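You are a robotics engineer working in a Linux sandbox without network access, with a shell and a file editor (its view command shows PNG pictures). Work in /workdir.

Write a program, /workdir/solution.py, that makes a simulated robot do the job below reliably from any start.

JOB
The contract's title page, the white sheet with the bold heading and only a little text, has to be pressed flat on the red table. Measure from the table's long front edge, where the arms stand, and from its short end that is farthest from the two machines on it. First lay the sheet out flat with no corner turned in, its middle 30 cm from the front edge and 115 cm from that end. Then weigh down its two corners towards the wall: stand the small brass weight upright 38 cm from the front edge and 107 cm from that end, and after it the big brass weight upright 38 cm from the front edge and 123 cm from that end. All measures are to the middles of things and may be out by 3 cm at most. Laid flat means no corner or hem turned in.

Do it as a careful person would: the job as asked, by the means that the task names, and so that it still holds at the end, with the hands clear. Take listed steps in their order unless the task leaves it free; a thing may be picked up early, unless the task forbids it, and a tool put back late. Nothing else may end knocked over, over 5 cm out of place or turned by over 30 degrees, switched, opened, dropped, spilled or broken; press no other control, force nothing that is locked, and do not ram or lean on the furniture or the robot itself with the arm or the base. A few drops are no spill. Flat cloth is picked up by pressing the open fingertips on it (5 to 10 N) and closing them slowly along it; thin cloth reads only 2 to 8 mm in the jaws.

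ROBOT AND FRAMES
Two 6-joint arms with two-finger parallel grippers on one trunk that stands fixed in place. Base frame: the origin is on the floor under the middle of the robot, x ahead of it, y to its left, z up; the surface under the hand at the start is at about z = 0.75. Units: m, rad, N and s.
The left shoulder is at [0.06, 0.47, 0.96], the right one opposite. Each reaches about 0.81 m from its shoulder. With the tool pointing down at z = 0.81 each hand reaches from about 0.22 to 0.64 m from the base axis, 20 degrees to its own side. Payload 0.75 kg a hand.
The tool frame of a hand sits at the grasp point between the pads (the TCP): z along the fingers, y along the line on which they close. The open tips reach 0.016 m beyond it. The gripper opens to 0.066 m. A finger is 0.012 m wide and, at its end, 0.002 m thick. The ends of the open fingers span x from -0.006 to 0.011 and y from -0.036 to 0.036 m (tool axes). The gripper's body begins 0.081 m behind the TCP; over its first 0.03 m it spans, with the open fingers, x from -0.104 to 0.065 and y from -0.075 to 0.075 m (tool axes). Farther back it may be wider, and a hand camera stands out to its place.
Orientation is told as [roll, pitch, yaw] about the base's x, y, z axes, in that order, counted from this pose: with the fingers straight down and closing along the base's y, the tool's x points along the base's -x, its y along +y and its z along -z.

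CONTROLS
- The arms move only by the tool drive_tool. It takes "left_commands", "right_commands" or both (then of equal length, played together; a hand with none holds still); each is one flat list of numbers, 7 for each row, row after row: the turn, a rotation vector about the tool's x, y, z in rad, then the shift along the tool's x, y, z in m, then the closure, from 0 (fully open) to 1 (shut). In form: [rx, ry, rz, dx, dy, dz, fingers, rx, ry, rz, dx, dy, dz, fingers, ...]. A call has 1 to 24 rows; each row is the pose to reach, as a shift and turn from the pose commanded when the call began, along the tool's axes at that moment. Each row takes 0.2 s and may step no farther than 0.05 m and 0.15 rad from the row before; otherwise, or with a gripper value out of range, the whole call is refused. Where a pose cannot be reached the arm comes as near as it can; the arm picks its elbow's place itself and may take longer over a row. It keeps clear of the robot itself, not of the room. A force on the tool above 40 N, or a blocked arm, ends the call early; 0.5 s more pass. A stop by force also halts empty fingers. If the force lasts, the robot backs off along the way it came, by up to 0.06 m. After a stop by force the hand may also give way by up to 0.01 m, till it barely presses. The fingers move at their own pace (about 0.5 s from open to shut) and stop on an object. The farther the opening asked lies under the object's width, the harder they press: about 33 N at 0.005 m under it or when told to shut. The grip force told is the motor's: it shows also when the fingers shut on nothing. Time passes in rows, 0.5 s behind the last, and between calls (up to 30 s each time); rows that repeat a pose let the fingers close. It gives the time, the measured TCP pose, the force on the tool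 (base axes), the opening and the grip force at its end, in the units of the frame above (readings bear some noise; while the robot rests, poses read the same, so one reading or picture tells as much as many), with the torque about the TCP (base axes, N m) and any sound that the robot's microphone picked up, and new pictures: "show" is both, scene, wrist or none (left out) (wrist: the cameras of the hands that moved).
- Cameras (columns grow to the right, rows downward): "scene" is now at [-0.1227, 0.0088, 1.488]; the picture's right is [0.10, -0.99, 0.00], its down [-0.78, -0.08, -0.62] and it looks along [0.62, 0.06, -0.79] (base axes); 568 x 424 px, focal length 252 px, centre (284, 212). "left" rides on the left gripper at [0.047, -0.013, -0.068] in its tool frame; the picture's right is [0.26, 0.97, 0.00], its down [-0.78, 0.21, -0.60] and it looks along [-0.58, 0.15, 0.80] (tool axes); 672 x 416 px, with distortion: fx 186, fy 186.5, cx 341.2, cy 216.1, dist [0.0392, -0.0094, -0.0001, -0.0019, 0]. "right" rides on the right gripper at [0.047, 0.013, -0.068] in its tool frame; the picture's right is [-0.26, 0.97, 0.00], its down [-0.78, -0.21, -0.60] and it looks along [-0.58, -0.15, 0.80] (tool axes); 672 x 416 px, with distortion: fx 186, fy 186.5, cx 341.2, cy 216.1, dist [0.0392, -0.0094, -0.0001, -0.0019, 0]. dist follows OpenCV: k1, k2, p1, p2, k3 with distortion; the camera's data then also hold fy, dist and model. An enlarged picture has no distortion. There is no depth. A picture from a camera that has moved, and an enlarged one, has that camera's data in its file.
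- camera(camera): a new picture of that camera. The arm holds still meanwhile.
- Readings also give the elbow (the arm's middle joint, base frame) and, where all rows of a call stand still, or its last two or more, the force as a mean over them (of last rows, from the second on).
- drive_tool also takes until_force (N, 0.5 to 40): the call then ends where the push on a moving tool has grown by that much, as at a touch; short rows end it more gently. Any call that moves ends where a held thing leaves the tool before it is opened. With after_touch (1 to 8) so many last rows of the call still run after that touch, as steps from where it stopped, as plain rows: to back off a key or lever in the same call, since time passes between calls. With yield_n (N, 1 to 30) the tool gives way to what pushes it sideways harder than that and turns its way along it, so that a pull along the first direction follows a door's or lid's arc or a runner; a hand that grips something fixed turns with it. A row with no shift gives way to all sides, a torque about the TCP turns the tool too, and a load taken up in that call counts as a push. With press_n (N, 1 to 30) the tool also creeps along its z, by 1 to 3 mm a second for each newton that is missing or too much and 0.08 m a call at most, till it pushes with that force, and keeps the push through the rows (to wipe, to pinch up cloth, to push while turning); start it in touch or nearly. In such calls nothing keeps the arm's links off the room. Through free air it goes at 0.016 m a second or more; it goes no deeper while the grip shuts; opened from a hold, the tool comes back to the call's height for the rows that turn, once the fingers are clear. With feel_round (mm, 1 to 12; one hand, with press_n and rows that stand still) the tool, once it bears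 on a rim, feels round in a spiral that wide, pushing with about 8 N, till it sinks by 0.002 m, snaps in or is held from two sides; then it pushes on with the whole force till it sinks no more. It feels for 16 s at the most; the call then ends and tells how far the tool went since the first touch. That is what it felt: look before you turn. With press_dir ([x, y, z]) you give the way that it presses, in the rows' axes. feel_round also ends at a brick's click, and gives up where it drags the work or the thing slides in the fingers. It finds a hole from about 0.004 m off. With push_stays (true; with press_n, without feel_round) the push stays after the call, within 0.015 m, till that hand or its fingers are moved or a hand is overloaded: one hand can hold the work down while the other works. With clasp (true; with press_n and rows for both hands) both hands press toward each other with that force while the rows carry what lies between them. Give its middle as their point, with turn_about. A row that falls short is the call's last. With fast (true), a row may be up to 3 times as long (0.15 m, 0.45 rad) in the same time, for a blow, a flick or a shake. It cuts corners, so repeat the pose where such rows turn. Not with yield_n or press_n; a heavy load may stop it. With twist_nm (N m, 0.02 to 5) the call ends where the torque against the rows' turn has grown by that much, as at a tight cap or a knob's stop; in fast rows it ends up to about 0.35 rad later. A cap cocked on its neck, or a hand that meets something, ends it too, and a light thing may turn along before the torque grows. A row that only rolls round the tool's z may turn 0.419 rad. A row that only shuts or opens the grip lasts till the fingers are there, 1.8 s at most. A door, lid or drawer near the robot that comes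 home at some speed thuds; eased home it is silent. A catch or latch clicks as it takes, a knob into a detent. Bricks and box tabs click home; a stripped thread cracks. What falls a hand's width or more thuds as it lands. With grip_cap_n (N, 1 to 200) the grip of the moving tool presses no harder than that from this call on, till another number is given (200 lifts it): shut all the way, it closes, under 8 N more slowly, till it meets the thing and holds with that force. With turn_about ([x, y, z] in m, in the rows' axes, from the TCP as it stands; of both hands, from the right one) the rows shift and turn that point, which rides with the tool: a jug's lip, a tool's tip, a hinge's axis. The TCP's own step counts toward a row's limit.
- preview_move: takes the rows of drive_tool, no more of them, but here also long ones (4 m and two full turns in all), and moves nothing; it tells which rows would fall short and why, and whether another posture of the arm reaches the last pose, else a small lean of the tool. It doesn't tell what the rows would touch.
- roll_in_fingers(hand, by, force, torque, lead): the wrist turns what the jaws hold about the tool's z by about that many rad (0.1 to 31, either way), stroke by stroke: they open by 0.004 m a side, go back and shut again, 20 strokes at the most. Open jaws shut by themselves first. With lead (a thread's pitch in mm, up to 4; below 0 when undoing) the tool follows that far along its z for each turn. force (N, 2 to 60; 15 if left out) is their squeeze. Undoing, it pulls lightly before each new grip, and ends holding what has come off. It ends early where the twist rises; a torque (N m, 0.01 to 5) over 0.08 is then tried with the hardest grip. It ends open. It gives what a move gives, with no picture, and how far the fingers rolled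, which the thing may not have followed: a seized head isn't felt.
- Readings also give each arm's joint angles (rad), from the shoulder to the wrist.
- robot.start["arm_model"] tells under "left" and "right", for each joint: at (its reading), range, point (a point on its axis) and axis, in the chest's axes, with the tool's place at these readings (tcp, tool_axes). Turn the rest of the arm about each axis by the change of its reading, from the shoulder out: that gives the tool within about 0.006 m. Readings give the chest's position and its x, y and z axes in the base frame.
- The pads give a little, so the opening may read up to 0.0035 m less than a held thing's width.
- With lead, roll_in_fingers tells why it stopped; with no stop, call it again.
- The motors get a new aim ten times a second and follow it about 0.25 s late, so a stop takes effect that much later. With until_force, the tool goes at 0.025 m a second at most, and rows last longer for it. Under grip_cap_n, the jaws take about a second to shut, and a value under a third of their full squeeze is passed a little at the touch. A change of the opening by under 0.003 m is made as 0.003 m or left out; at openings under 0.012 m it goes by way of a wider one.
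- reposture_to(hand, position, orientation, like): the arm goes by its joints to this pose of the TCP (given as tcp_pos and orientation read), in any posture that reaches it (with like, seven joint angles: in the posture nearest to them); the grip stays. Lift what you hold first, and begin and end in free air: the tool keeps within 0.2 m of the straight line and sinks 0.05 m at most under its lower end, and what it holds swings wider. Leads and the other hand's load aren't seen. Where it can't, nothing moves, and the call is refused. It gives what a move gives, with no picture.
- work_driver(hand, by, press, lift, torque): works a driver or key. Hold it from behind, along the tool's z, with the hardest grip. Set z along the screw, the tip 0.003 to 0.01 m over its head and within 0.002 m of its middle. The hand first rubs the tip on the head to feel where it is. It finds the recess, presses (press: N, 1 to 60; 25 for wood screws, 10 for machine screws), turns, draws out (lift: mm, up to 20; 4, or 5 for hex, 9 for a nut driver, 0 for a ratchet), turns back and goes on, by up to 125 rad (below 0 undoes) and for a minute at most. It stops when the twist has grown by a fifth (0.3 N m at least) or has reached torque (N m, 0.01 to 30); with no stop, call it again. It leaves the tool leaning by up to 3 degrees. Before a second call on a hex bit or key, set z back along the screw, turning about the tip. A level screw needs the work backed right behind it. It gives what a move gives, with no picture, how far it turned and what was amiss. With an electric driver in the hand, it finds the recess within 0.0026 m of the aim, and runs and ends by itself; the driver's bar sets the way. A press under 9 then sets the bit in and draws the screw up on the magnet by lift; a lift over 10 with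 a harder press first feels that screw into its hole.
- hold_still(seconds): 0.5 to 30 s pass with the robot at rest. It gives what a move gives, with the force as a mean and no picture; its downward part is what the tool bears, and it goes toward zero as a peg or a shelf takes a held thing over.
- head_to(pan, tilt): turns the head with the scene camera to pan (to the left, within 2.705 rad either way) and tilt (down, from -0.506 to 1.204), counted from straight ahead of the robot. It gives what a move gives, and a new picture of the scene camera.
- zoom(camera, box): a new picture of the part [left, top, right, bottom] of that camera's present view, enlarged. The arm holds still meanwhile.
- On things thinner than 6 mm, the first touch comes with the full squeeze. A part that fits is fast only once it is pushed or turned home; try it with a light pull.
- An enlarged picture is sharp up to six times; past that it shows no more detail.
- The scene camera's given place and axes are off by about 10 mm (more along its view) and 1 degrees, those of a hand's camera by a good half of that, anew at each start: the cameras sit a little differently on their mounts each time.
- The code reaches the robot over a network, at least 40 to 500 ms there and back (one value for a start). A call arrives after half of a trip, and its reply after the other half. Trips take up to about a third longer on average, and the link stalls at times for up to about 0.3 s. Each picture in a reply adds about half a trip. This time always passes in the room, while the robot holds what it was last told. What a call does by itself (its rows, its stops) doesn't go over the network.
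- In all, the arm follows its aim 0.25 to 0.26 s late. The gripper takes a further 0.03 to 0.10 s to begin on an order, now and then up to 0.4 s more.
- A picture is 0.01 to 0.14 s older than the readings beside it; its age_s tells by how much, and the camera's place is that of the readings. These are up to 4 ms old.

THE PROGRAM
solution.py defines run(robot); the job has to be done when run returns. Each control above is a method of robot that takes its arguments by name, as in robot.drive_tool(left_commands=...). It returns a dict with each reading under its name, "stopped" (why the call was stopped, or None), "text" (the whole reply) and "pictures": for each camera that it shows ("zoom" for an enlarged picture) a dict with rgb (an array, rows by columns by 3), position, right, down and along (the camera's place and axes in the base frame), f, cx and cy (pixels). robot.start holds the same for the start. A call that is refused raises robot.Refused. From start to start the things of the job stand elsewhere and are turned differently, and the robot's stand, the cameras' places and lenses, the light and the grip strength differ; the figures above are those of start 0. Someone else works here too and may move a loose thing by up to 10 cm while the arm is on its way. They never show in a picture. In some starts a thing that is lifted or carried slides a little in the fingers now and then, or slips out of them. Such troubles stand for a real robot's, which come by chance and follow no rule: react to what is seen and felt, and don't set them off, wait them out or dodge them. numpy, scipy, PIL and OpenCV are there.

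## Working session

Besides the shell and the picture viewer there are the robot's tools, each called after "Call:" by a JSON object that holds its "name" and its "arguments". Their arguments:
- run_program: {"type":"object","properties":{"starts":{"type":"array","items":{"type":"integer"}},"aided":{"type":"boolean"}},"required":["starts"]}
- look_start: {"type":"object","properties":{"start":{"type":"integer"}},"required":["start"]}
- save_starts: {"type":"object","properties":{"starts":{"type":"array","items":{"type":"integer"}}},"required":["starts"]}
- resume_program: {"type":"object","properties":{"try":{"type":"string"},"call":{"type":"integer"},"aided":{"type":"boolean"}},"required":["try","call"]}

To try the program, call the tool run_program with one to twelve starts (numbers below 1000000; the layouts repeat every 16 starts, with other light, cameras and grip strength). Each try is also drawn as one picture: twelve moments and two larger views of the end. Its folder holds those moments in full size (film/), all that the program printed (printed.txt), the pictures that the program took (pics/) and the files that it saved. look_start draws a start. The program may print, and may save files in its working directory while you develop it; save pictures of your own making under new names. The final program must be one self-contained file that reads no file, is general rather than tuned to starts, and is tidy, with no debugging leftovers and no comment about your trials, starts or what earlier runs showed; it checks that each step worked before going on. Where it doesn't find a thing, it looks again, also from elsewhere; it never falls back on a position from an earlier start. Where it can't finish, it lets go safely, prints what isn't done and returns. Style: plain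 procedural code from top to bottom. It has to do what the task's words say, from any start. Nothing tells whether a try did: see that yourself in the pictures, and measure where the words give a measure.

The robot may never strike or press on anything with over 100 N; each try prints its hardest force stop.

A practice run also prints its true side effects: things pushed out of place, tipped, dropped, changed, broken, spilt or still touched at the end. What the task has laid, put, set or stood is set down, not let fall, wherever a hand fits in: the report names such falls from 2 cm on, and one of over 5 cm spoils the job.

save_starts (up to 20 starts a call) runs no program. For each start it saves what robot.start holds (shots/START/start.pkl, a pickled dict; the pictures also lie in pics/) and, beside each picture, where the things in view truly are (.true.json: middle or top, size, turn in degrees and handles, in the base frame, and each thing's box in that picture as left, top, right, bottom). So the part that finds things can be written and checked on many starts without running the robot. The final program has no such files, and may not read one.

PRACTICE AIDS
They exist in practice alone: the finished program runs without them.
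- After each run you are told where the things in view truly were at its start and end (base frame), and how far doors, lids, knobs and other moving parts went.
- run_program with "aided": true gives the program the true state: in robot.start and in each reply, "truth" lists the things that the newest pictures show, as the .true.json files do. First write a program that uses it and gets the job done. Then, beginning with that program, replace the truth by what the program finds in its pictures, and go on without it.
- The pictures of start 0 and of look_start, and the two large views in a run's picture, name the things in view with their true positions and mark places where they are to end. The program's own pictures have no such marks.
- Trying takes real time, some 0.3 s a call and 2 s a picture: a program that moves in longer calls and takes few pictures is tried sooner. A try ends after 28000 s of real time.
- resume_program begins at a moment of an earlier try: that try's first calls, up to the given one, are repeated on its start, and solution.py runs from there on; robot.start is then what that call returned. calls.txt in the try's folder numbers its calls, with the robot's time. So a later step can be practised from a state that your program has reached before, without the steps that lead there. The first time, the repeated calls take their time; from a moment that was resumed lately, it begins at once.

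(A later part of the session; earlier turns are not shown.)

Call:
{"name": "run_program", "arguments": {"starts": [45,46,33]}}

```text
start 45: the program crashed; ended at 153 s after 130 calls; force stops 0; side effects: weight is still touched; picture: runs/024_start45/film.png
truly, at the start (base frame, m): title contract sheet middle [0.41, 0.34, 0.75], its own corners [[0.59, 0.317, 0.75], [0.492, 0.502, 0.75], [0.23, 0.363, 0.75], [0.328, 0.178, 0.75]], 100% lying open; hundred gram weight middle [0.354, 0.056, 0.767], turned -16.0 degrees; half kilo weight middle [0.338, -0.16, 0.779], turned -40.0 degrees; plain toilet roll middle [0.6, -0.04, 0.799], turned -150.0 degrees; plain toilet roll middle [0.59, -0.16, 0.799], turned 0.0 degrees; plain toilet roll middle [0.72, -0.045, 0.799], turned -80.0 degrees; plain toilet roll middle [0.71, -0.17, 0.799], turned 70.0 degrees
truly, at the end (base frame, m): title contract sheet middle [0.542, 0.17, 0.75], its own corners [[0.689, 0.062, 0.75], [0.693, 0.272, 0.75], [0.396, 0.278, 0.75], [0.392, 0.068, 0.75]], 100% lying open; hundred gram weight middle [0.354, 0.057, 0.767], turned -15.0 degrees; half kilo weight middle [0.338, -0.16, 0.779], turned -40.0 degrees; plain toilet roll middle [0.6, -0.04, 0.799], turned -150.0 degrees; roll wrapper crank middle [0.646, -0.575, 0.923], turned to 0.0 degrees (shut 0.0, open 360.0); plain toilet roll middle [0.59, -0.16, 0.799], turned 0.0 degrees; plain toilet roll middle [0.72, -0.045, 0.799], turned -80.0 degrees; roll wrapper turntable middle [0.69, -0.39, 0.807], turned to 0.0 degrees (shut 0.0, open 360.0); banded twin pack middle [0.63, -0.725, 0.799], turned 0.0 degrees; plain toilet roll middle [0.71, -0.17, 0.799], turned 70.0 degrees
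truly, parts that move: roll wrapper turntable turns from 0 (shut) to 360 (open) degrees: 0 at the start, 0 to 0 on the way, 0 at the end; roll wrapper crank turns from 0 (shut) to 360 (open) degrees: 0 at the start, 0 to 0 on the way, 0 at the end
Traceback (most recent call last):
  File "solution.py", line 883, in run
    do_steps(rig)
    ~~~~~~~~^^^^^
  File "solution.py", line 893, in do_steps
    _do(rig)
    ~~~^^^^^
  File "solution.py", line 871, in do_steps
    work_on_weight(rig, worked_on, sheet)
    ~~~~~~~~~~~~~~^^^^^^^^^^^^^^^^^^^^^^^
  File "solution.py", line 756, in work_on_weight
    move_weight(rig, "left", name, [*run_up, goal[:2]])
    ~~~~~~~~~~~^^^^^^^^^^^^^^^^^^^^^^^^^^^^^^^^^^^^^^^^
  File "solution.py", line 728, in move_weight
    if carry(rig, hand, name, route, lean):
       ~~~~~^^^^^^^^^^^^^^^^^^^^^^^^^^^^^^
  File "solution.py", line 692, in carry
    lift_off(rig, hand, CARRY_HEIGHT, elbow_helps=outward)
    ~~~~~~~~^^^^^^^^^^^^^^^^^^^^^^^^^^^^^^^^^^^^^^^^^^^^^^
  File "solution.py", line 557, in lift_off
    for joint in ["shoulder"] * 2 + ["elbow"] * 3 * elbow_helps:
                                    ~~~~~~~~~~~~~~^~~~~~~~~~~~~
TypeError: can't multiply sequence by non-int of type 'numpy.bool'

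start 46: the program crashed; ended at 198 s after 143 calls; force stops 0; side effects: weight is still touched; picture: runs/024_start46/film.png
truly, at the start (base frame, m): title contract sheet middle [0.36, 0.29, 0.75], its own corners [[0.54, 0.267, 0.75], [0.442, 0.452, 0.75], [0.18, 0.313, 0.75], [0.278, 0.128, 0.75]], 100% lying open; hundred gram weight middle [0.274, -0.033, 0.767], turned -129.0 degrees; half kilo weight middle [0.249, -0.332, 0.779], turned -72.0 degrees; plain toilet roll middle [0.55, -0.09, 0.799], turned -150.0 degrees; plain toilet roll middle [0.54, -0.21, 0.799], turned 0.0 degrees; plain toilet roll middle [0.67, -0.095, 0.799], turned -80.0 degrees; plain toilet roll middle [0.66, -0.22, 0.799], turned 70.0 degrees
truly, at the end (base frame, m): title contract sheet middle [0.494, 0.115, 0.75], its own corners [[0.639, 0.006, 0.75], [0.645, 0.216, 0.75], [0.349, 0.225, 0.75], [0.342, 0.015, 0.75]], 100% lying open; hundred gram weight middle [0.274, -0.034, 0.767], turned -130.0 degrees; half kilo weight middle [0.249, -0.332, 0.779], turned -72.0 degrees; plain toilet roll middle [0.55, -0.09, 0.799], turned -150.0 degrees; roll wrapper crank middle [0.596, -0.625, 0.923], turned to 0.0 degrees (shut 0.0, open 360.0); plain toilet roll middle [0.54, -0.21, 0.799], turned 0.0 degrees; roll wrapper turntable middle [0.64, -0.44, 0.807], turned to 0.0 degrees (shut 0.0, open 360.0); plain toilet roll middle [0.67, -0.095, 0.799], turned -80.0 degrees; banded twin pack middle [0.58, -0.775, 0.799], turned 0.0 degrees; plain toilet roll middle [0.66, -0.22, 0.799], turned 70.0 degrees
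truly, parts that move: roll wrapper turntable turns from 0 (shut) to 360 (open) degrees: 0 at the start, 0 to 0 on the way, 0 at the end; roll wrapper crank turns from 0 (shut) to 360 (open) degrees: 0 at the start, 0 to 0 on the way, 0 at the end
Traceback (most recent call last):
  File "solution.py", line 883, in run
    do_steps(rig)
    ~~~~~~~~^^^^^
  File "solution.py", line 893, in do_steps
    _do(rig)
    ~~~^^^^^
  File "solution.py", line 871, in do_steps
    work_on_weight(rig, worked_on, sheet)
    ~~~~~~~~~~~~~~^^^^^^^^^^^^^^^^^^^^^^^
  File "solution.py", line 756, in work_on_weight
    move_weight(rig, "left", name, [*run_up, goal[:2]])
    ~~~~~~~~~~~^^^^^^^^^^^^^^^^^^^^^^^^^^^^^^^^^^^^^^^^
  File "solution.py", line 728, in move_weight
    if carry(rig, hand, name, route, lean):
       ~~~~~^^^^^^^^^^^^^^^^^^^^^^^^^^^^^^
  File "solution.py", line 692, in carry
    lift_off(rig, hand, CARRY_HEIGHT, elbow_helps=outward)
    ~~~~~~~~^^^^^^^^^^^^^^^^^^^^^^^^^^^^^^^^^^^^^^^^^^^^^^
  File "solution.py", line 557, in lift_off
    for joint in ["shoulder"] * 2 + ["elbow"] * 3 * elbow_helps:
                                    ~~~~~~~~~~~~~~^~~~~~~~~~~~~
TypeError: can't multiply sequence by non-int of type 'numpy.bool'

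start 33: the program crashed; ended at 177 s after 130 calls; force stops 0; side effects: weight is still touched; picture: runs/024_start33/film.png
truly, at the start (base frame, m): title contract sheet middle [0.36, 0.34, 0.75], its own corners [[0.54, 0.317, 0.75], [0.442, 0.502, 0.75], [0.18, 0.363, 0.75], [0.278, 0.178, 0.75]], 100% lying open; hundred gram weight middle [0.243, 0.135, 0.767], turned 146.0 degrees; half kilo weight middle [0.229, -0.312, 0.779], turned -17.0 degrees; plain toilet roll middle [0.55, -0.04, 0.799], turned -150.0 degrees; plain toilet roll middle [0.54, -0.16, 0.799], turned 0.0 degrees; plain toilet roll middle [0.67, -0.045, 0.799], turned -80.0 degrees; plain toilet roll middle [0.66, -0.17, 0.799], turned 70.0 degrees; tissue strip middle [0.72, 0.465, 0.75], its own corners [[0.572, 0.411, 0.75], [0.872, 0.421, 0.75], [0.868, 0.519, 0.75], [0.568, 0.509, 0.75]], 100% lying open; wrapped toilet roll middle [0.8, 0.34, 0.799], turned -40.0 degrees; wrapped toilet roll middle [0.8, 0.22, 0.799], turned -65.0 degrees; middle contract sheet middle [0.456, 0.687, 0.751], its own corners [[0.42, 0.509, 0.751], [0.612, 0.594, 0.751], [0.492, 0.865, 0.75], [0.3, 0.78, 0.75]], 100% lying open; last contract sheet middle [0.462, 0.69, 0.75], its own corners [[0.455, 0.508, 0.75], [0.631, 0.623, 0.75], [0.469, 0.872, 0.75], [0.293, 0.757, 0.75]], 100% lying open
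truly, at the end (base frame, m): title contract sheet middle [0.491, 0.163, 0.75], its own corners [[0.64, 0.058, 0.75], [0.64, 0.268, 0.75], [0.343, 0.268, 0.75], [0.343, 0.058, 0.75]], 100% lying open; hundred gram weight middle [0.243, 0.135, 0.767], turned 146.0 degrees; half kilo weight middle [0.229, -0.312, 0.779], turned -17.0 degrees; roll wrapper crank middle [0.596, -0.575, 0.923], turned to 0.0 degrees (shut 0.0, open 360.0); plain toilet roll middle [0.55, -0.04, 0.799], turned -150.0 degrees; roll wrapper turntable middle [0.64, -0.39, 0.807], turned to 0.0 degrees (shut 0.0, open 360.0); banded twin pack middle [0.58, -0.725, 0.799], turned 0.0 degrees; plain toilet roll middle [0.54, -0.16, 0.799], turned 0.0 degrees
truly, parts that move: roll wrapper turntable turns from 0 (shut) to 360 (open) degrees: 0 at the start, 0 to 0 on the way, 0 at the end; roll wrapper crank turns from 0 (shut) to 360 (open) degrees: 0 at the start, 0 to 0 on the way, 0 at the end
Traceback (most recent call last):
  File "solution.py", line 883, in run
    do_steps(rig)
    ~~~~~~~~^^^^^
  File "solution.py", line 893, in do_steps
    _do(rig)
    ~~~^^^^^
  File "solution.py", line 871, in do_steps
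    work_on_weight(rig, worked_on, sheet)
    ~~~~~~~~~~~~~~^^^^^^^^^^^^^^^^^^^^^^^
  File "solution.py", line 756, in work_on_weight
    move_weight(rig, "left", name, [*run_up, goal[:2]])
    ~~~~~~~~~~~^^^^^^^^^^^^^^^^^^^^^^^^^^^^^^^^^^^^^^^^
  File "solution.py", line 728, in move_weight
    if carry(rig, hand, name, route, lean):
       ~~~~~^^^^^^^^^^^^^^^^^^^^^^^^^^^^^^
  File "solution.py", line 692, in carry
    lift_off(rig, hand, CARRY_HEIGHT, elbow_helps=outward)
    ~~~~~~~~^^^^^^^^^^^^^^^^^^^^^^^^^^^^^^^^^^^^^^^^^^^^^^
  File "solution.py", line 557, in lift_off
    for joint in ["shoulder"] * 2 + ["elbow"] * 3 * elbow_helps:
                                    ~~~~~~~~~~~~~~^~~~~~~~~~~~~
TypeError: can't multiply sequence by non-int of type 'numpy.bool'
```

```bash
cd /workdir && ls && cat mk.sh && cat exp4.py && grep -n "elbow_helps" main.py
```

```text
exp1.py
exp2.py
exp3.py
exp4.py
exp5.py
fix.pkl
fstat.py
handviews.pkl
lg.sh
lib0.py
main.py
mk.sh
mont.py
old
pics
runs
sheet.py
shots
solution.py
start0
t1.py
t10.py
t11.py
t12.py
t2.py
t3.py
t4.py
t5.py
t6.py
t7.py
t8.py
t9.py
vis.py
#!/bin/bash
# dev build: debug prints go to log.txt in the run folder; optional extra file is appended
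python3 - "$@" <<'P'
import re,sys
s=open('/workdir/main.py').read()
for f in sys.argv[1:]: s+='\n\n'+open(f).read()
s=re.sub(r'^(\s*)print\((.*)\)  # DEBUG$',r'\1print(\2, file=open("log.txt","a"))',s,flags=re.M)
open('/workdir/solution.py','w').write(s)
P
_do = do_steps
def do_steps(rig):
    _do(rig)
    true = GOALS["big"]
    GOALS["big"] = (0.36, 1.21)
    _do(rig)
    print("inward done")
    GOALS["big"] = true
    rig["table"] = rig["table"] + [-0.015, 0.03, 0.0]
    _do(rig)
553:def lift_off(rig, hand, height, elbow_helps=True):
557:    for joint in ["shoulder"] * 2 + ["elbow"] * 3 * elbow_helps:
692:    lift_off(rig, hand, CARRY_HEIGHT, elbow_helps=outward)
```

```bash
cd /workdir && sed -n 1,450p main.py
```

```text
"""Slide the contract's title page to its place on the red table and weigh down its two far corners.

Places on the table are (x, y) in the base frame; the sheet and the table also have an angle, (x, y, angle).
"""
import cv2
import numpy as np
from scipy.optimize import least_squares
from scipy.spatial.transform import Rotation

# The job: distances from the table's front edge and from its left end, the one far from the machines.
GOALS = {"sheet": (0.30, 1.15), "small": (0.38, 1.07), "big": (0.38, 1.23)}
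STEPS = {"sheet": "laying the title page", "small": "standing the small weight", "big": "standing the big weight"}
WANTED_ERRORS = {"sheet": 0.012, "small": 0.016, "big": 0.02}
ACCEPTED_ERROR = 0.025

# The things.
TABLE_Z = 0.75
EDGE_ROUNDING = 0.005
SHEET_HALF = np.array([0.297, 0.210]) / 2
SHEET_SIDES = np.array([[1.0, 0.0], [0.0, 1.0], [-1.0, 0.0], [0.0, -1.0]])
CORNER_SIGNS = np.array([[1, 1], [-1, 1], [-1, -1], [1, -1]])
SHEET_GYRATION = 0.1
DIAMETERS = {"small": 0.024, "big": 0.040}
GRIP_Z = {"small": TABLE_Z + 0.023, "big": TABLE_Z + 0.025}

# The robot.
SIDE = {"left": 1, "right": -1}
SHOULDERS = {"left": np.array([0.06, 0.47, 0.96]), "right": np.array([0.06, -0.47, 0.96])}
PARKED = {"left": np.array([0.54, 0.54, 0.96]), "right": np.array([0.36, -0.50, 1.02])}
WRIST_TO_TCP = 0.2
EASY_REACH = {"sheet": 0.55, "small": 0.55, "big": 0.5}
FULL_REACH = 0.58
MOST_LEAN, MOST_LEAN_NEAR_DECK = 0.74, 0.2
TIP_LENGTH = 0.016
TIP_CORNERS = np.array([[0.006, -0.033, TIP_LENGTH], [0.006, 0.033, TIP_LENGTH]])
TRAVEL_Z = 0.93
CARRY_HEIGHT = 0.026
TOWING_RADIUS = 0.078
BLOCKED_FORCE = 16
NEAR_DECK_X = 0.32
HANDOVER_Y = -0.1
OPEN, NEARLY_SHUT, SHUT = 0.0, 0.95, 1.0
UP = np.array([0.0, 0.0, 1.0])
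WORK_GAZE = (0.1, 0.9)
OTHER_GAZES = [(0.6, 0.9), (-0.5, 0.9), (0.1, 0.6)]
LOOKOUTS = [("left", (0.34, 0.1)), ("right", (0.34, -0.2)), ("right", (0.34, -0.42)), ("left", (0.4, 0.35))]
HAND_VIEW_WHOLE = [0, 0, 672, 416]
HAND_VIEW_MIDDLE = [173, 84, 509, 292]


# ---------------------------------------------------------------- geometry

def turn2(angle):
    return np.array([[np.cos(angle), -np.sin(angle)], [np.sin(angle), np.cos(angle)]])


def at_height(xy, z=TABLE_Z):
    xy = np.asarray(xy, float)
    return np.concatenate([xy, np.full(xy.shape[:-1] + (1,), z)], -1)


def grid(xs, ys):
    return np.stack(np.meshgrid(xs, ys, indexing="ij"), -1)


def distance(a, b):
    return np.linalg.norm(np.asarray(a)[..., :2] - np.asarray(b)[..., :2], axis=-1)


def from_frame(frame, local):
    return frame[:2] + np.asarray(local) @ turn2(frame[2]).T


def into_frame(frame, points):
    return (np.asarray(points) - frame[:2]) @ turn2(frame[2])


def goal_of(rig, name):
    from_front, from_end = GOALS[name]
    return np.append(from_frame(rig["table"], [from_front, -from_end]), rig["table"][2])


def sheet_corners(sheet):
    return from_frame(sheet, SHEET_HALF * CORNER_SIGNS)


def gap_to_sheets(place, sheets):
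    """How far a place lies outside the nearest of these poses of the sheet; negative on the sheet."""
    return min((np.abs(into_frame(sheet, place)) - SHEET_HALF).max() for sheet in sheets)


def sheet_turn(sheet, target):
    """The shortest turn that lines the sheet up with the target, either end first."""
    return (target[2] - sheet[2] + np.pi / 2) % np.pi - np.pi / 2


def sheet_error(sheet, target):
    """How far the sheet's worst corner is from where it should be."""
    lined_up = np.append(target[:2], sheet[2] + sheet_turn(sheet, target))
    return distance(sheet_corners(sheet), sheet_corners(lined_up)).max()


# ---------------------------------------------------------------- pictures

def corrected(picture, fix):
    """The picture with its camera turned by fix[:3] and shifted by fix[3:], both in the camera's axes."""
    axes = np.array([picture["right"], picture["down"], picture["along"]], float)
    return dict(picture, position=picture["position"] + fix[3:] @ axes,
                axes=Rotation.from_rotvec(fix[:3]).as_matrix().T @ axes)


def project(view, points):
    local = (np.asarray(points, float) - view["position"]) @ view["axes"].T
    return local[..., :2] / np.maximum(local[..., 2:], 1e-3) * view["f"] + [view["cx"], view["cy"]]


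def on_plane(view, pixels, z=TABLE_Z):
    rays = at_height((np.asarray(pixels, float) - [view["cx"], view["cy"]]) / view["f"], 1.0) @ view["axes"]
    return (view["position"] + rays * (z - view["position"][2]) / np.minimum(rays[..., 2:], -1e-3))[..., :2]


def colours(view, places):
    """The colours that the view shows at a 2-d array of places on the table; black outside the picture."""
    pixels = np.float32(project(view, at_height(places)) - 0.5)
    return cv2.remap(np.float32(view["rgb"]), pixels[..., 0], pixels[..., 1], cv2.INTER_LINEAR)


def is_red(rgb):
    return (rgb[..., 0] > 1.22 * rgb[..., 1]) & (rgb[..., 0] > 35)


def is_brass(rgb):
    return (rgb[..., 1] - rgb[..., 2] > 0.38 * (rgb[..., 1] + 10)) & (rgb[..., 0] > rgb[..., 1])


def gaze(rig, pan, tilt):
    """Turn the head there, unless it already is, and give the head camera's wide view."""
    if rig["gaze"] != (pan, tilt):
        rig["wide"] = rig["robot"].head_to(pan=pan, tilt=tilt)["pictures"]["scene"]
        rig["gaze"] = (pan, tilt)
    return corrected(rig["wide"], rig["fix"]["scene"])


def zoom_on(rig, places):
    """A new enlarged picture of the head camera around these places on the table; None if they are out of view."""
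    view = corrected(rig["wide"], rig["fix"]["scene"])
    pixels = project(view, at_height(places))
    low = np.maximum(pixels.min(0) - 15, 0)
    high = np.minimum(pixels.max(0) + 15, view["rgb"].shape[1::-1])
    if (high - low).min() < 20:
        return None
    return rig["robot"].zoom(camera="scene", box=[int(edge) for edge in (*low, *high)])["pictures"]["zoom"]


def head_view(rig, places):
    picture = zoom_on(rig, places)
    return picture and corrected(picture, rig["fix"]["scene"])


def hand_picture(rig, hand, box):
    """A part of a hand camera's view once the arm has settled; enlarged, so free of distortion."""
    rig["reply"] = rig["robot"].hold_still(seconds=0.5)
    return rig["robot"].zoom(camera=hand, box=box)["pictures"]["zoom"]


# ---------------------------------------------------------------- seeing the sheet

def page_candidates(view):
    """Poses of the page-sized white patches on the table, best first."""
    cell = 0.005
    places = grid(np.arange(-0.05, 1.0, cell), np.arange(-0.8, 1.1, cell))
    top = colours(view, places)
    red = is_red(top)
    if not red.any():
        return []
    white = np.float32(~red & (top[..., 1] > 1.7 * np.median(top[..., 1][red])))
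    offsets = grid(np.arange(-42, 43) * cell, np.arange(-42, 43) * cell)
    best, best_angle = np.full(red.shape, -np.inf), np.zeros(red.shape)
    for angle in np.radians(np.arange(-90, 90, 3)):
        outside = (np.abs(offsets @ turn2(angle)) - SHEET_HALF).max(-1)
        inner, rim = np.float32(outside < -0.002), np.float32((outside > 0.004) & (outside < 0.02))
        score = cv2.filter2D(white - red, -1, inner / inner.sum()) - 0.5 * cv2.filter2D(white, -1, rim / rim.sum())
        best_angle[score > best] = angle
        best = np.maximum(best, score)
    pages = []
    while len(pages) < 4 and best.max() > 0.55:
        peak = np.unravel_index(best.argmax(), best.shape)
        pages.append(np.append(places[peak], best_angle[peak]))
        best[distance(places, pages[-1]) < 0.12] = -np.inf
    return pages


def is_title_page(view, sheet):
    """Whether the page is mostly blank but has some bold print."""
    local = grid(np.arange(-0.135, 0.135, 0.001), np.arange(-0.092, 0.092, 0.001))
    grey = colours(view, from_frame(sheet, local))[..., 1]
    paper = cv2.morphologyEx(cv2.GaussianBlur(grey, (0, 0), 1), cv2.MORPH_CLOSE, np.ones((13, 13)))
    ink = cv2.GaussianBlur(1 - grey / np.maximum(paper, 1), (0, 0), 4)
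    ink = ink[paper > 0.6 * np.percentile(paper, 80)]
    ink -= np.percentile(ink, 10)
    print("   ink", np.mean(ink > 0.03).round(2), np.percentile(ink, 99).round(3))  # DEBUG
    return np.mean(ink > 0.03) < 0.4 and np.percentile(ink, 99) > 0.05


def sheet_edges(view, sheet, reach):
    """Pixels where white paper meets the red table, within reach of the sheet's sides, and the side of each."""
    steps = np.linspace(-reach, reach, 81)[:, None]
    pixels, sides = [], []
    for side, normal in enumerate(SHEET_SIDES):
        feet = (normal + np.linspace(-0.92, 0.92, 30)[:, None] * normal[::-1]) * SHEET_HALF
        lines = from_frame(sheet, feet[:, None] + steps * normal)
        for line, rgb in zip(lines, colours(view, lines)):
            inner, outer = np.median(rgb[:10], 0), np.median(rgb[-10:], 0)
            above = rgb[:, 1] - (inner[1] + outer[1]) / 2
            falls = np.flatnonzero((above[:-1] > 0) & (above[1:] <= 0))
            if len(falls) == 1 and is_red(outer) and not is_red(inner) and inner[1] > 1.3 * outer[1]:
                k = falls[0]
                crossing = line[k] + (line[k + 1] - line[k]) * above[k] / (above[k] - above[k + 1])
                pixels.append(project(view, at_height(crossing)))
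                sides.append(side)
    return np.reshape(pixels, (-1, 2)), np.array(sides, int)


def edge_misses(view, sheet, pixels, sides):
    normals = SHEET_SIDES[sides]
    return (into_frame(sheet, on_plane(view, pixels)) * normals).sum(1) - np.abs(normals) @ SHEET_HALF


def fit_sheet(view, sheet):
    """The sheet's pose refined on its edges; None if too little of an A4 outline shows there."""
    for reach in (0.04, 0.015, 0.008):
        pixels, sides = sheet_edges(view, sheet, reach)
        if np.bincount(sides % 2, minlength=2).min() < 8:
            return None
        sheet = least_squares(lambda pose: edge_misses(view, pose, pixels, sides), sheet,
                              loss="soft_l1", f_scale=0.002).x
    return sheet


def look_at_sheet(rig, sheet):
    """The pose of the title page if it lies about there, else None."""
    view = head_view(rig, sheet_corners(sheet))
    sheet = view and fit_sheet(view, sheet)
    return sheet if sheet is not None and is_title_page(view, sheet) else None


def lies_along(rig, sheet):
    """Whether those of the sheet's edges that show past the hand lie about where this pose has them."""
    view = head_view(rig, sheet_corners(sheet))
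    pixels, sides = sheet_edges(view, sheet, 0.025)
    print("   under hand", sheet.round(3), np.bincount(sides, minlength=4), len(sides) and np.percentile(np.abs(edge_misses(view, sheet, pixels, sides)), 90).round(3))  # DEBUG
    return len(sides) >= 25 and np.percentile(np.abs(edge_misses(view, sheet, pixels, sides)), 90) < 0.014


def lies_flat(rig, sheet):
    """Whether the sheet covers the red table right into its four corners."""
    view = head_view(rig, sheet_corners(sheet))
    inset = grid(np.arange(0.003, 0.011, 0.001), np.arange(0.003, 0.011, 0.001))
    corners = [colours(view, from_frame(sheet, (SHEET_HALF - inset) * signs)) for signs in CORNER_SIGNS]
    print("   corners red", [float(np.mean(is_red(corner) & ~is_brass(corner)).round(2)) for corner in corners])  # DEBUG
    return all(np.mean(is_red(corner) & ~is_brass(corner)) < 0.6 for corner in corners)


def find_sheet(rig):
    for pan, tilt in [WORK_GAZE] + OTHER_GAZES:
        gaze(rig, pan, tilt)
        overview = head_view(rig, grid([0.15, 0.85], [-0.5, 0.9]).reshape(-1, 2))
        for page in page_candidates(overview):
            sheet = look_at_sheet(rig, page)
            if sheet is not None:
                return sheet
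    raise RuntimeError("the title page is not to be seen")


def calibrate_head(rig, sheet):
    """Find the head camera's mount error: the one that makes views from far-apart head poses agree on the sheet."""
    bearing = np.arctan2(sheet[1], sheet[0] + 0.15)
    sightings = []
    for pan, tilt in [(-0.45, 0.9), (-1.0, 1.15), (0.0, 0.65), (0.65, 0.7), (1.0, 1.15)]:
        gaze(rig, float(bearing + pan), tilt)
        picture = zoom_on(rig, sheet_corners(sheet))
        view = picture and corrected(picture, rig["fix"]["scene"])
        seen = view and fit_sheet(view, sheet)
        if seen is not None:
            sightings.append((picture, *sheet_edges(view, seen, 0.008)))
    if len(sightings) < 3:
        return False

    def misses(unknown):
        return np.concatenate([edge_misses(corrected(picture, unknown[:6]), unknown[6:], pixels, sides)
                               for picture, pixels, sides in sightings])

    best = least_squares(lambda unknown: np.append(misses(unknown) / 0.0005, unknown[:6] / 0.02),
                         np.append(np.zeros(6), sheet), loss="soft_l1", x_scale=0.01).x
    print("   calibration", len(sightings), best.round(4), np.percentile(np.abs(misses(best)), 85).round(5))  # DEBUG
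    if np.percentile(np.abs(misses(best)), 85) > 0.001:
        return False
    rig["fix"]["scene"] = best[:6]
    return True


# ---------------------------------------------------------------- seeing the table

def band(image, first, last):
    """For each row of the image, the mean of the rows that lie first to last rows beyond it."""
    return np.mean([np.roll(image, -k, 0) for k in range(first, last + 1)], 0)


def find_front_edge(views):
    """A frame on the front edge: the straight line on which the lit top meets the darker red face below it."""
    places = grid(np.arange(0.0, 0.5, 0.001), np.arange(-1.4, 1.2, 0.005))
    points = []
    for view in views:
        top = colours(view, places) + 1
        inner, outer, deep = band(top, 1, 4), band(top, -4, -1), band(top, 10, 25)
        drop = np.log(inner[..., 1] / outer[..., 1])
        on_top = (deep[..., 0] > 1.08 * deep[..., 1]) & (np.abs(np.log(inner[..., 1] / deep[..., 1])) < 0.25)
        steepest = (drop >= np.roll(drop, 1, 0)) & (drop >= np.roll(drop, -1, 0))
        points.append(places[on_top & is_red(outer) & steepest & (drop > 0.15)])
    x, y = np.concatenate(points).T
    best, on_line = 0, None
    for slope in np.arange(-0.25, 0.25, 0.002):
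        bins = np.round((x - slope * y + 0.5) / 0.001).astype(int)
        left, right = (np.convolve(np.bincount(bins[half], minlength=1500), np.ones(5), "same")
                       for half in (y > 0, y <= 0))
        support = np.sqrt(left * right)
        if support.max() > best:
            best, on_line = support.max(), np.abs(bins - support.argmax()) <= 2
    print("   front support", round(best, 1))  # DEBUG
    if best < 15:
        return None
    slope, offset = np.polyfit(y[on_line], x[on_line], 1)
    return np.array([offset - EDGE_ROUNDING, 0.0, -np.arctan(slope)])


def find_left_corner(view, front):
    """The front edge's frame moved along to where the red top gives way to the darker room."""
    along = np.arange(0.85, 1.75, 0.002)
    top = cv2.blur(colours(view, from_frame(front, grid(along, np.arange(0.01, 0.65, 0.002))[..., ::-1])), (3, 1))
    inner, outer = band(top, -6, -2), band(top, 2, 6)
    redness = top[..., 0] - top[..., 1]
    table_top = is_red(top) & (redness > 15)
    if not table_top.any():
        return None
    step = (band(redness, -3, -1) - band(redness, 1, 3)) / np.median(redness[table_top])
    ends = ((step > 0.35) & (inner[..., 0] > 1.4 * inner[..., 1])
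            & (outer[..., 1] < 0.85 * inner[..., 1]) & (outer[..., 0] > 5))
    support = (ends * step).sum(1)[6:-6]
    along = along[6:-6]
    end = along[support.argmax()]
    print("   end support", support.max().round(1), support[np.abs(along - end) > 0.03].max().round(1))  # DEBUG
    if support.max() < max(8, 1.5 * support[np.abs(along - end) > 0.03].max()):
        return None
    return np.append(from_frame(front, [0.0, end + EDGE_ROUNDING]), front[2])


def measure_table(rig):
    """The table's frame: its origin at the front left corner, x towards the wall."""
    for pan, tilt in [(1.25, 0.6), (1.6, 0.75), (0.9, 0.45)]:
        gaze(rig, -0.7 * pan, 0.75)
        right = head_view(rig, [[0.1, -0.55], [0.35, -0.55], [0.1, -1.4], [0.35, -1.4]])
        gaze(rig, pan, tilt)
        left = head_view(rig, [[0.1, 0.55], [0.35, 0.55], [0.1, 1.2], [0.35, 1.2]])
        end = head_view(rig, [[0.12, 1.05], [0.75, 1.05], [0.12, 1.6], [0.75, 1.6]])
        front = find_front_edge([left, right])
        table = None if front is None else find_left_corner(end, front)
        if table is not None:
            return table
    raise RuntimeError("the table's front edge and left end could not be measured")


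# ---------------------------------------------------------------- seeing the weights

def silhouette(view, name, place):
    """The pixels that an upright weight covers: a round body and a knob, in proportion to the diameter."""
    angles = np.linspace(0, 2 * np.pi, 20, endpoint=False)
    circle = np.stack([np.cos(angles), np.sin(angles)], 1)
    mask = np.zeros(view["rgb"].shape[:2], np.uint8)
    for rings in ([(0.5, 0.0), (0.5, 0.97)], [(0.15, 0.97), (0.27, 1.17), (0.27, 1.3), (0.1, 1.42)]):
        points = np.concatenate([at_height(radius * circle, height) for radius, height in rings])
        pixels = project(view, points * DIAMETERS[name] + at_height(place)) - 0.5
        cv2.fillConvexPoly(mask, cv2.convexHull(np.int32(np.clip(pixels, -9999, 9999) * 16)), 1, shift=4)
    return mask > 0


def brass_patches(view):
    """The brass-coloured patches of a view, largest first, and the pixels that are surely no weight."""
    rgb = cv2.GaussianBlur(np.float32(view["rgb"]), (0, 0), 1)
    brass, red, green = is_brass(rgb), rgb[..., 0], rgb[..., 1]
    may_hide = (red < 30) | ((red < 1.15 * green) & (green < 90))
    count, labels, stats, _ = cv2.connectedComponentsWithStats(np.uint8(brass))
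    sizes = stats[:, cv2.CC_STAT_AREA]
    largest = sorted(range(1, count), key=lambda label: -sizes[label])[:12]
    return [labels == label for label in largest if sizes[label] >= 12], ~brass & ~may_hide


def patch_place(view, patch, name):
    return on_plane(view, np.argwhere(patch).mean(0)[::-1] + 0.5, TABLE_Z + 0.75 * DIAMETERS[name])


def fit_weight(view, name, near, within, least_match):
    """Where the view shows this weight standing upright near a place; None if it doesn't."""
    patches, background = brass_patches(view)
    best_match, best_place = least_match, None
    for patch in patches:
        place = patch_place(view, patch, name)
        if distance(place, near) > within or not 0.25 < patch.sum() / (silhouette(view, name, place).sum() + 1) < 1.6:
            continue

        def match(place):
            mask = silhouette(view, name, place)
            return np.count_nonzero(mask & patch) / (np.count_nonzero(patch) + np.count_nonzero(mask & background))

        for step in (0.004, 0.002, 0.001, 0.0005):
            place = max(place + grid([0, -step, step], [0, -step, step]).reshape(-1, 2), key=match)
        print("   fit", name, place.round(4), round(match(place), 2))  # DEBUG
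        if match(place) > best_match:
            best_match, best_place = match(place), place
    return best_place


def look_at_weight(rig, name, place):
    view = head_view(rig, place + [[-0.06, -0.07], [0.1, 0.07]])
    return view and fit_weight(view, name, place, 0.06, least_match=0.62)


def look_down_at_weight(rig, hand, name, place, within, box):
    view = corrected(hand_picture(rig, hand, box), rig["fix"][hand])
    return fit_weight(view, name, place, within, least_match=0.48)


def weight_guesses(rig, name):
    """Where the weight may stand: where it was last seen or put, then at each brass patch of a fitting size."""
    if name in rig["weights"]:
        yield rig["weights"][name]
    overview = head_view(rig, grid([0.18, 0.75], [-0.6, 0.5]).reshape(-1, 2))
    for patch in brass_patches(overview)[0]:
        guess = patch_place(overview, patch, name)
        size = patch.sum() / (silhouette(overview, name, guess).sum() + 1)
        if 0.15 < guess[0] < 0.8 and abs(guess[1]) < 0.7 and 0.2 < size < 1.6:
            yield guess


def spot_with_head(rig, name):
    for pan, tilt in [WORK_GAZE] + OTHER_GAZES:
        gaze(rig, pan, tilt)
        for guess in weight_guesses(rig, name):
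            place = look_at_weight(rig, name, guess)
            if place is not None:
                return place
```

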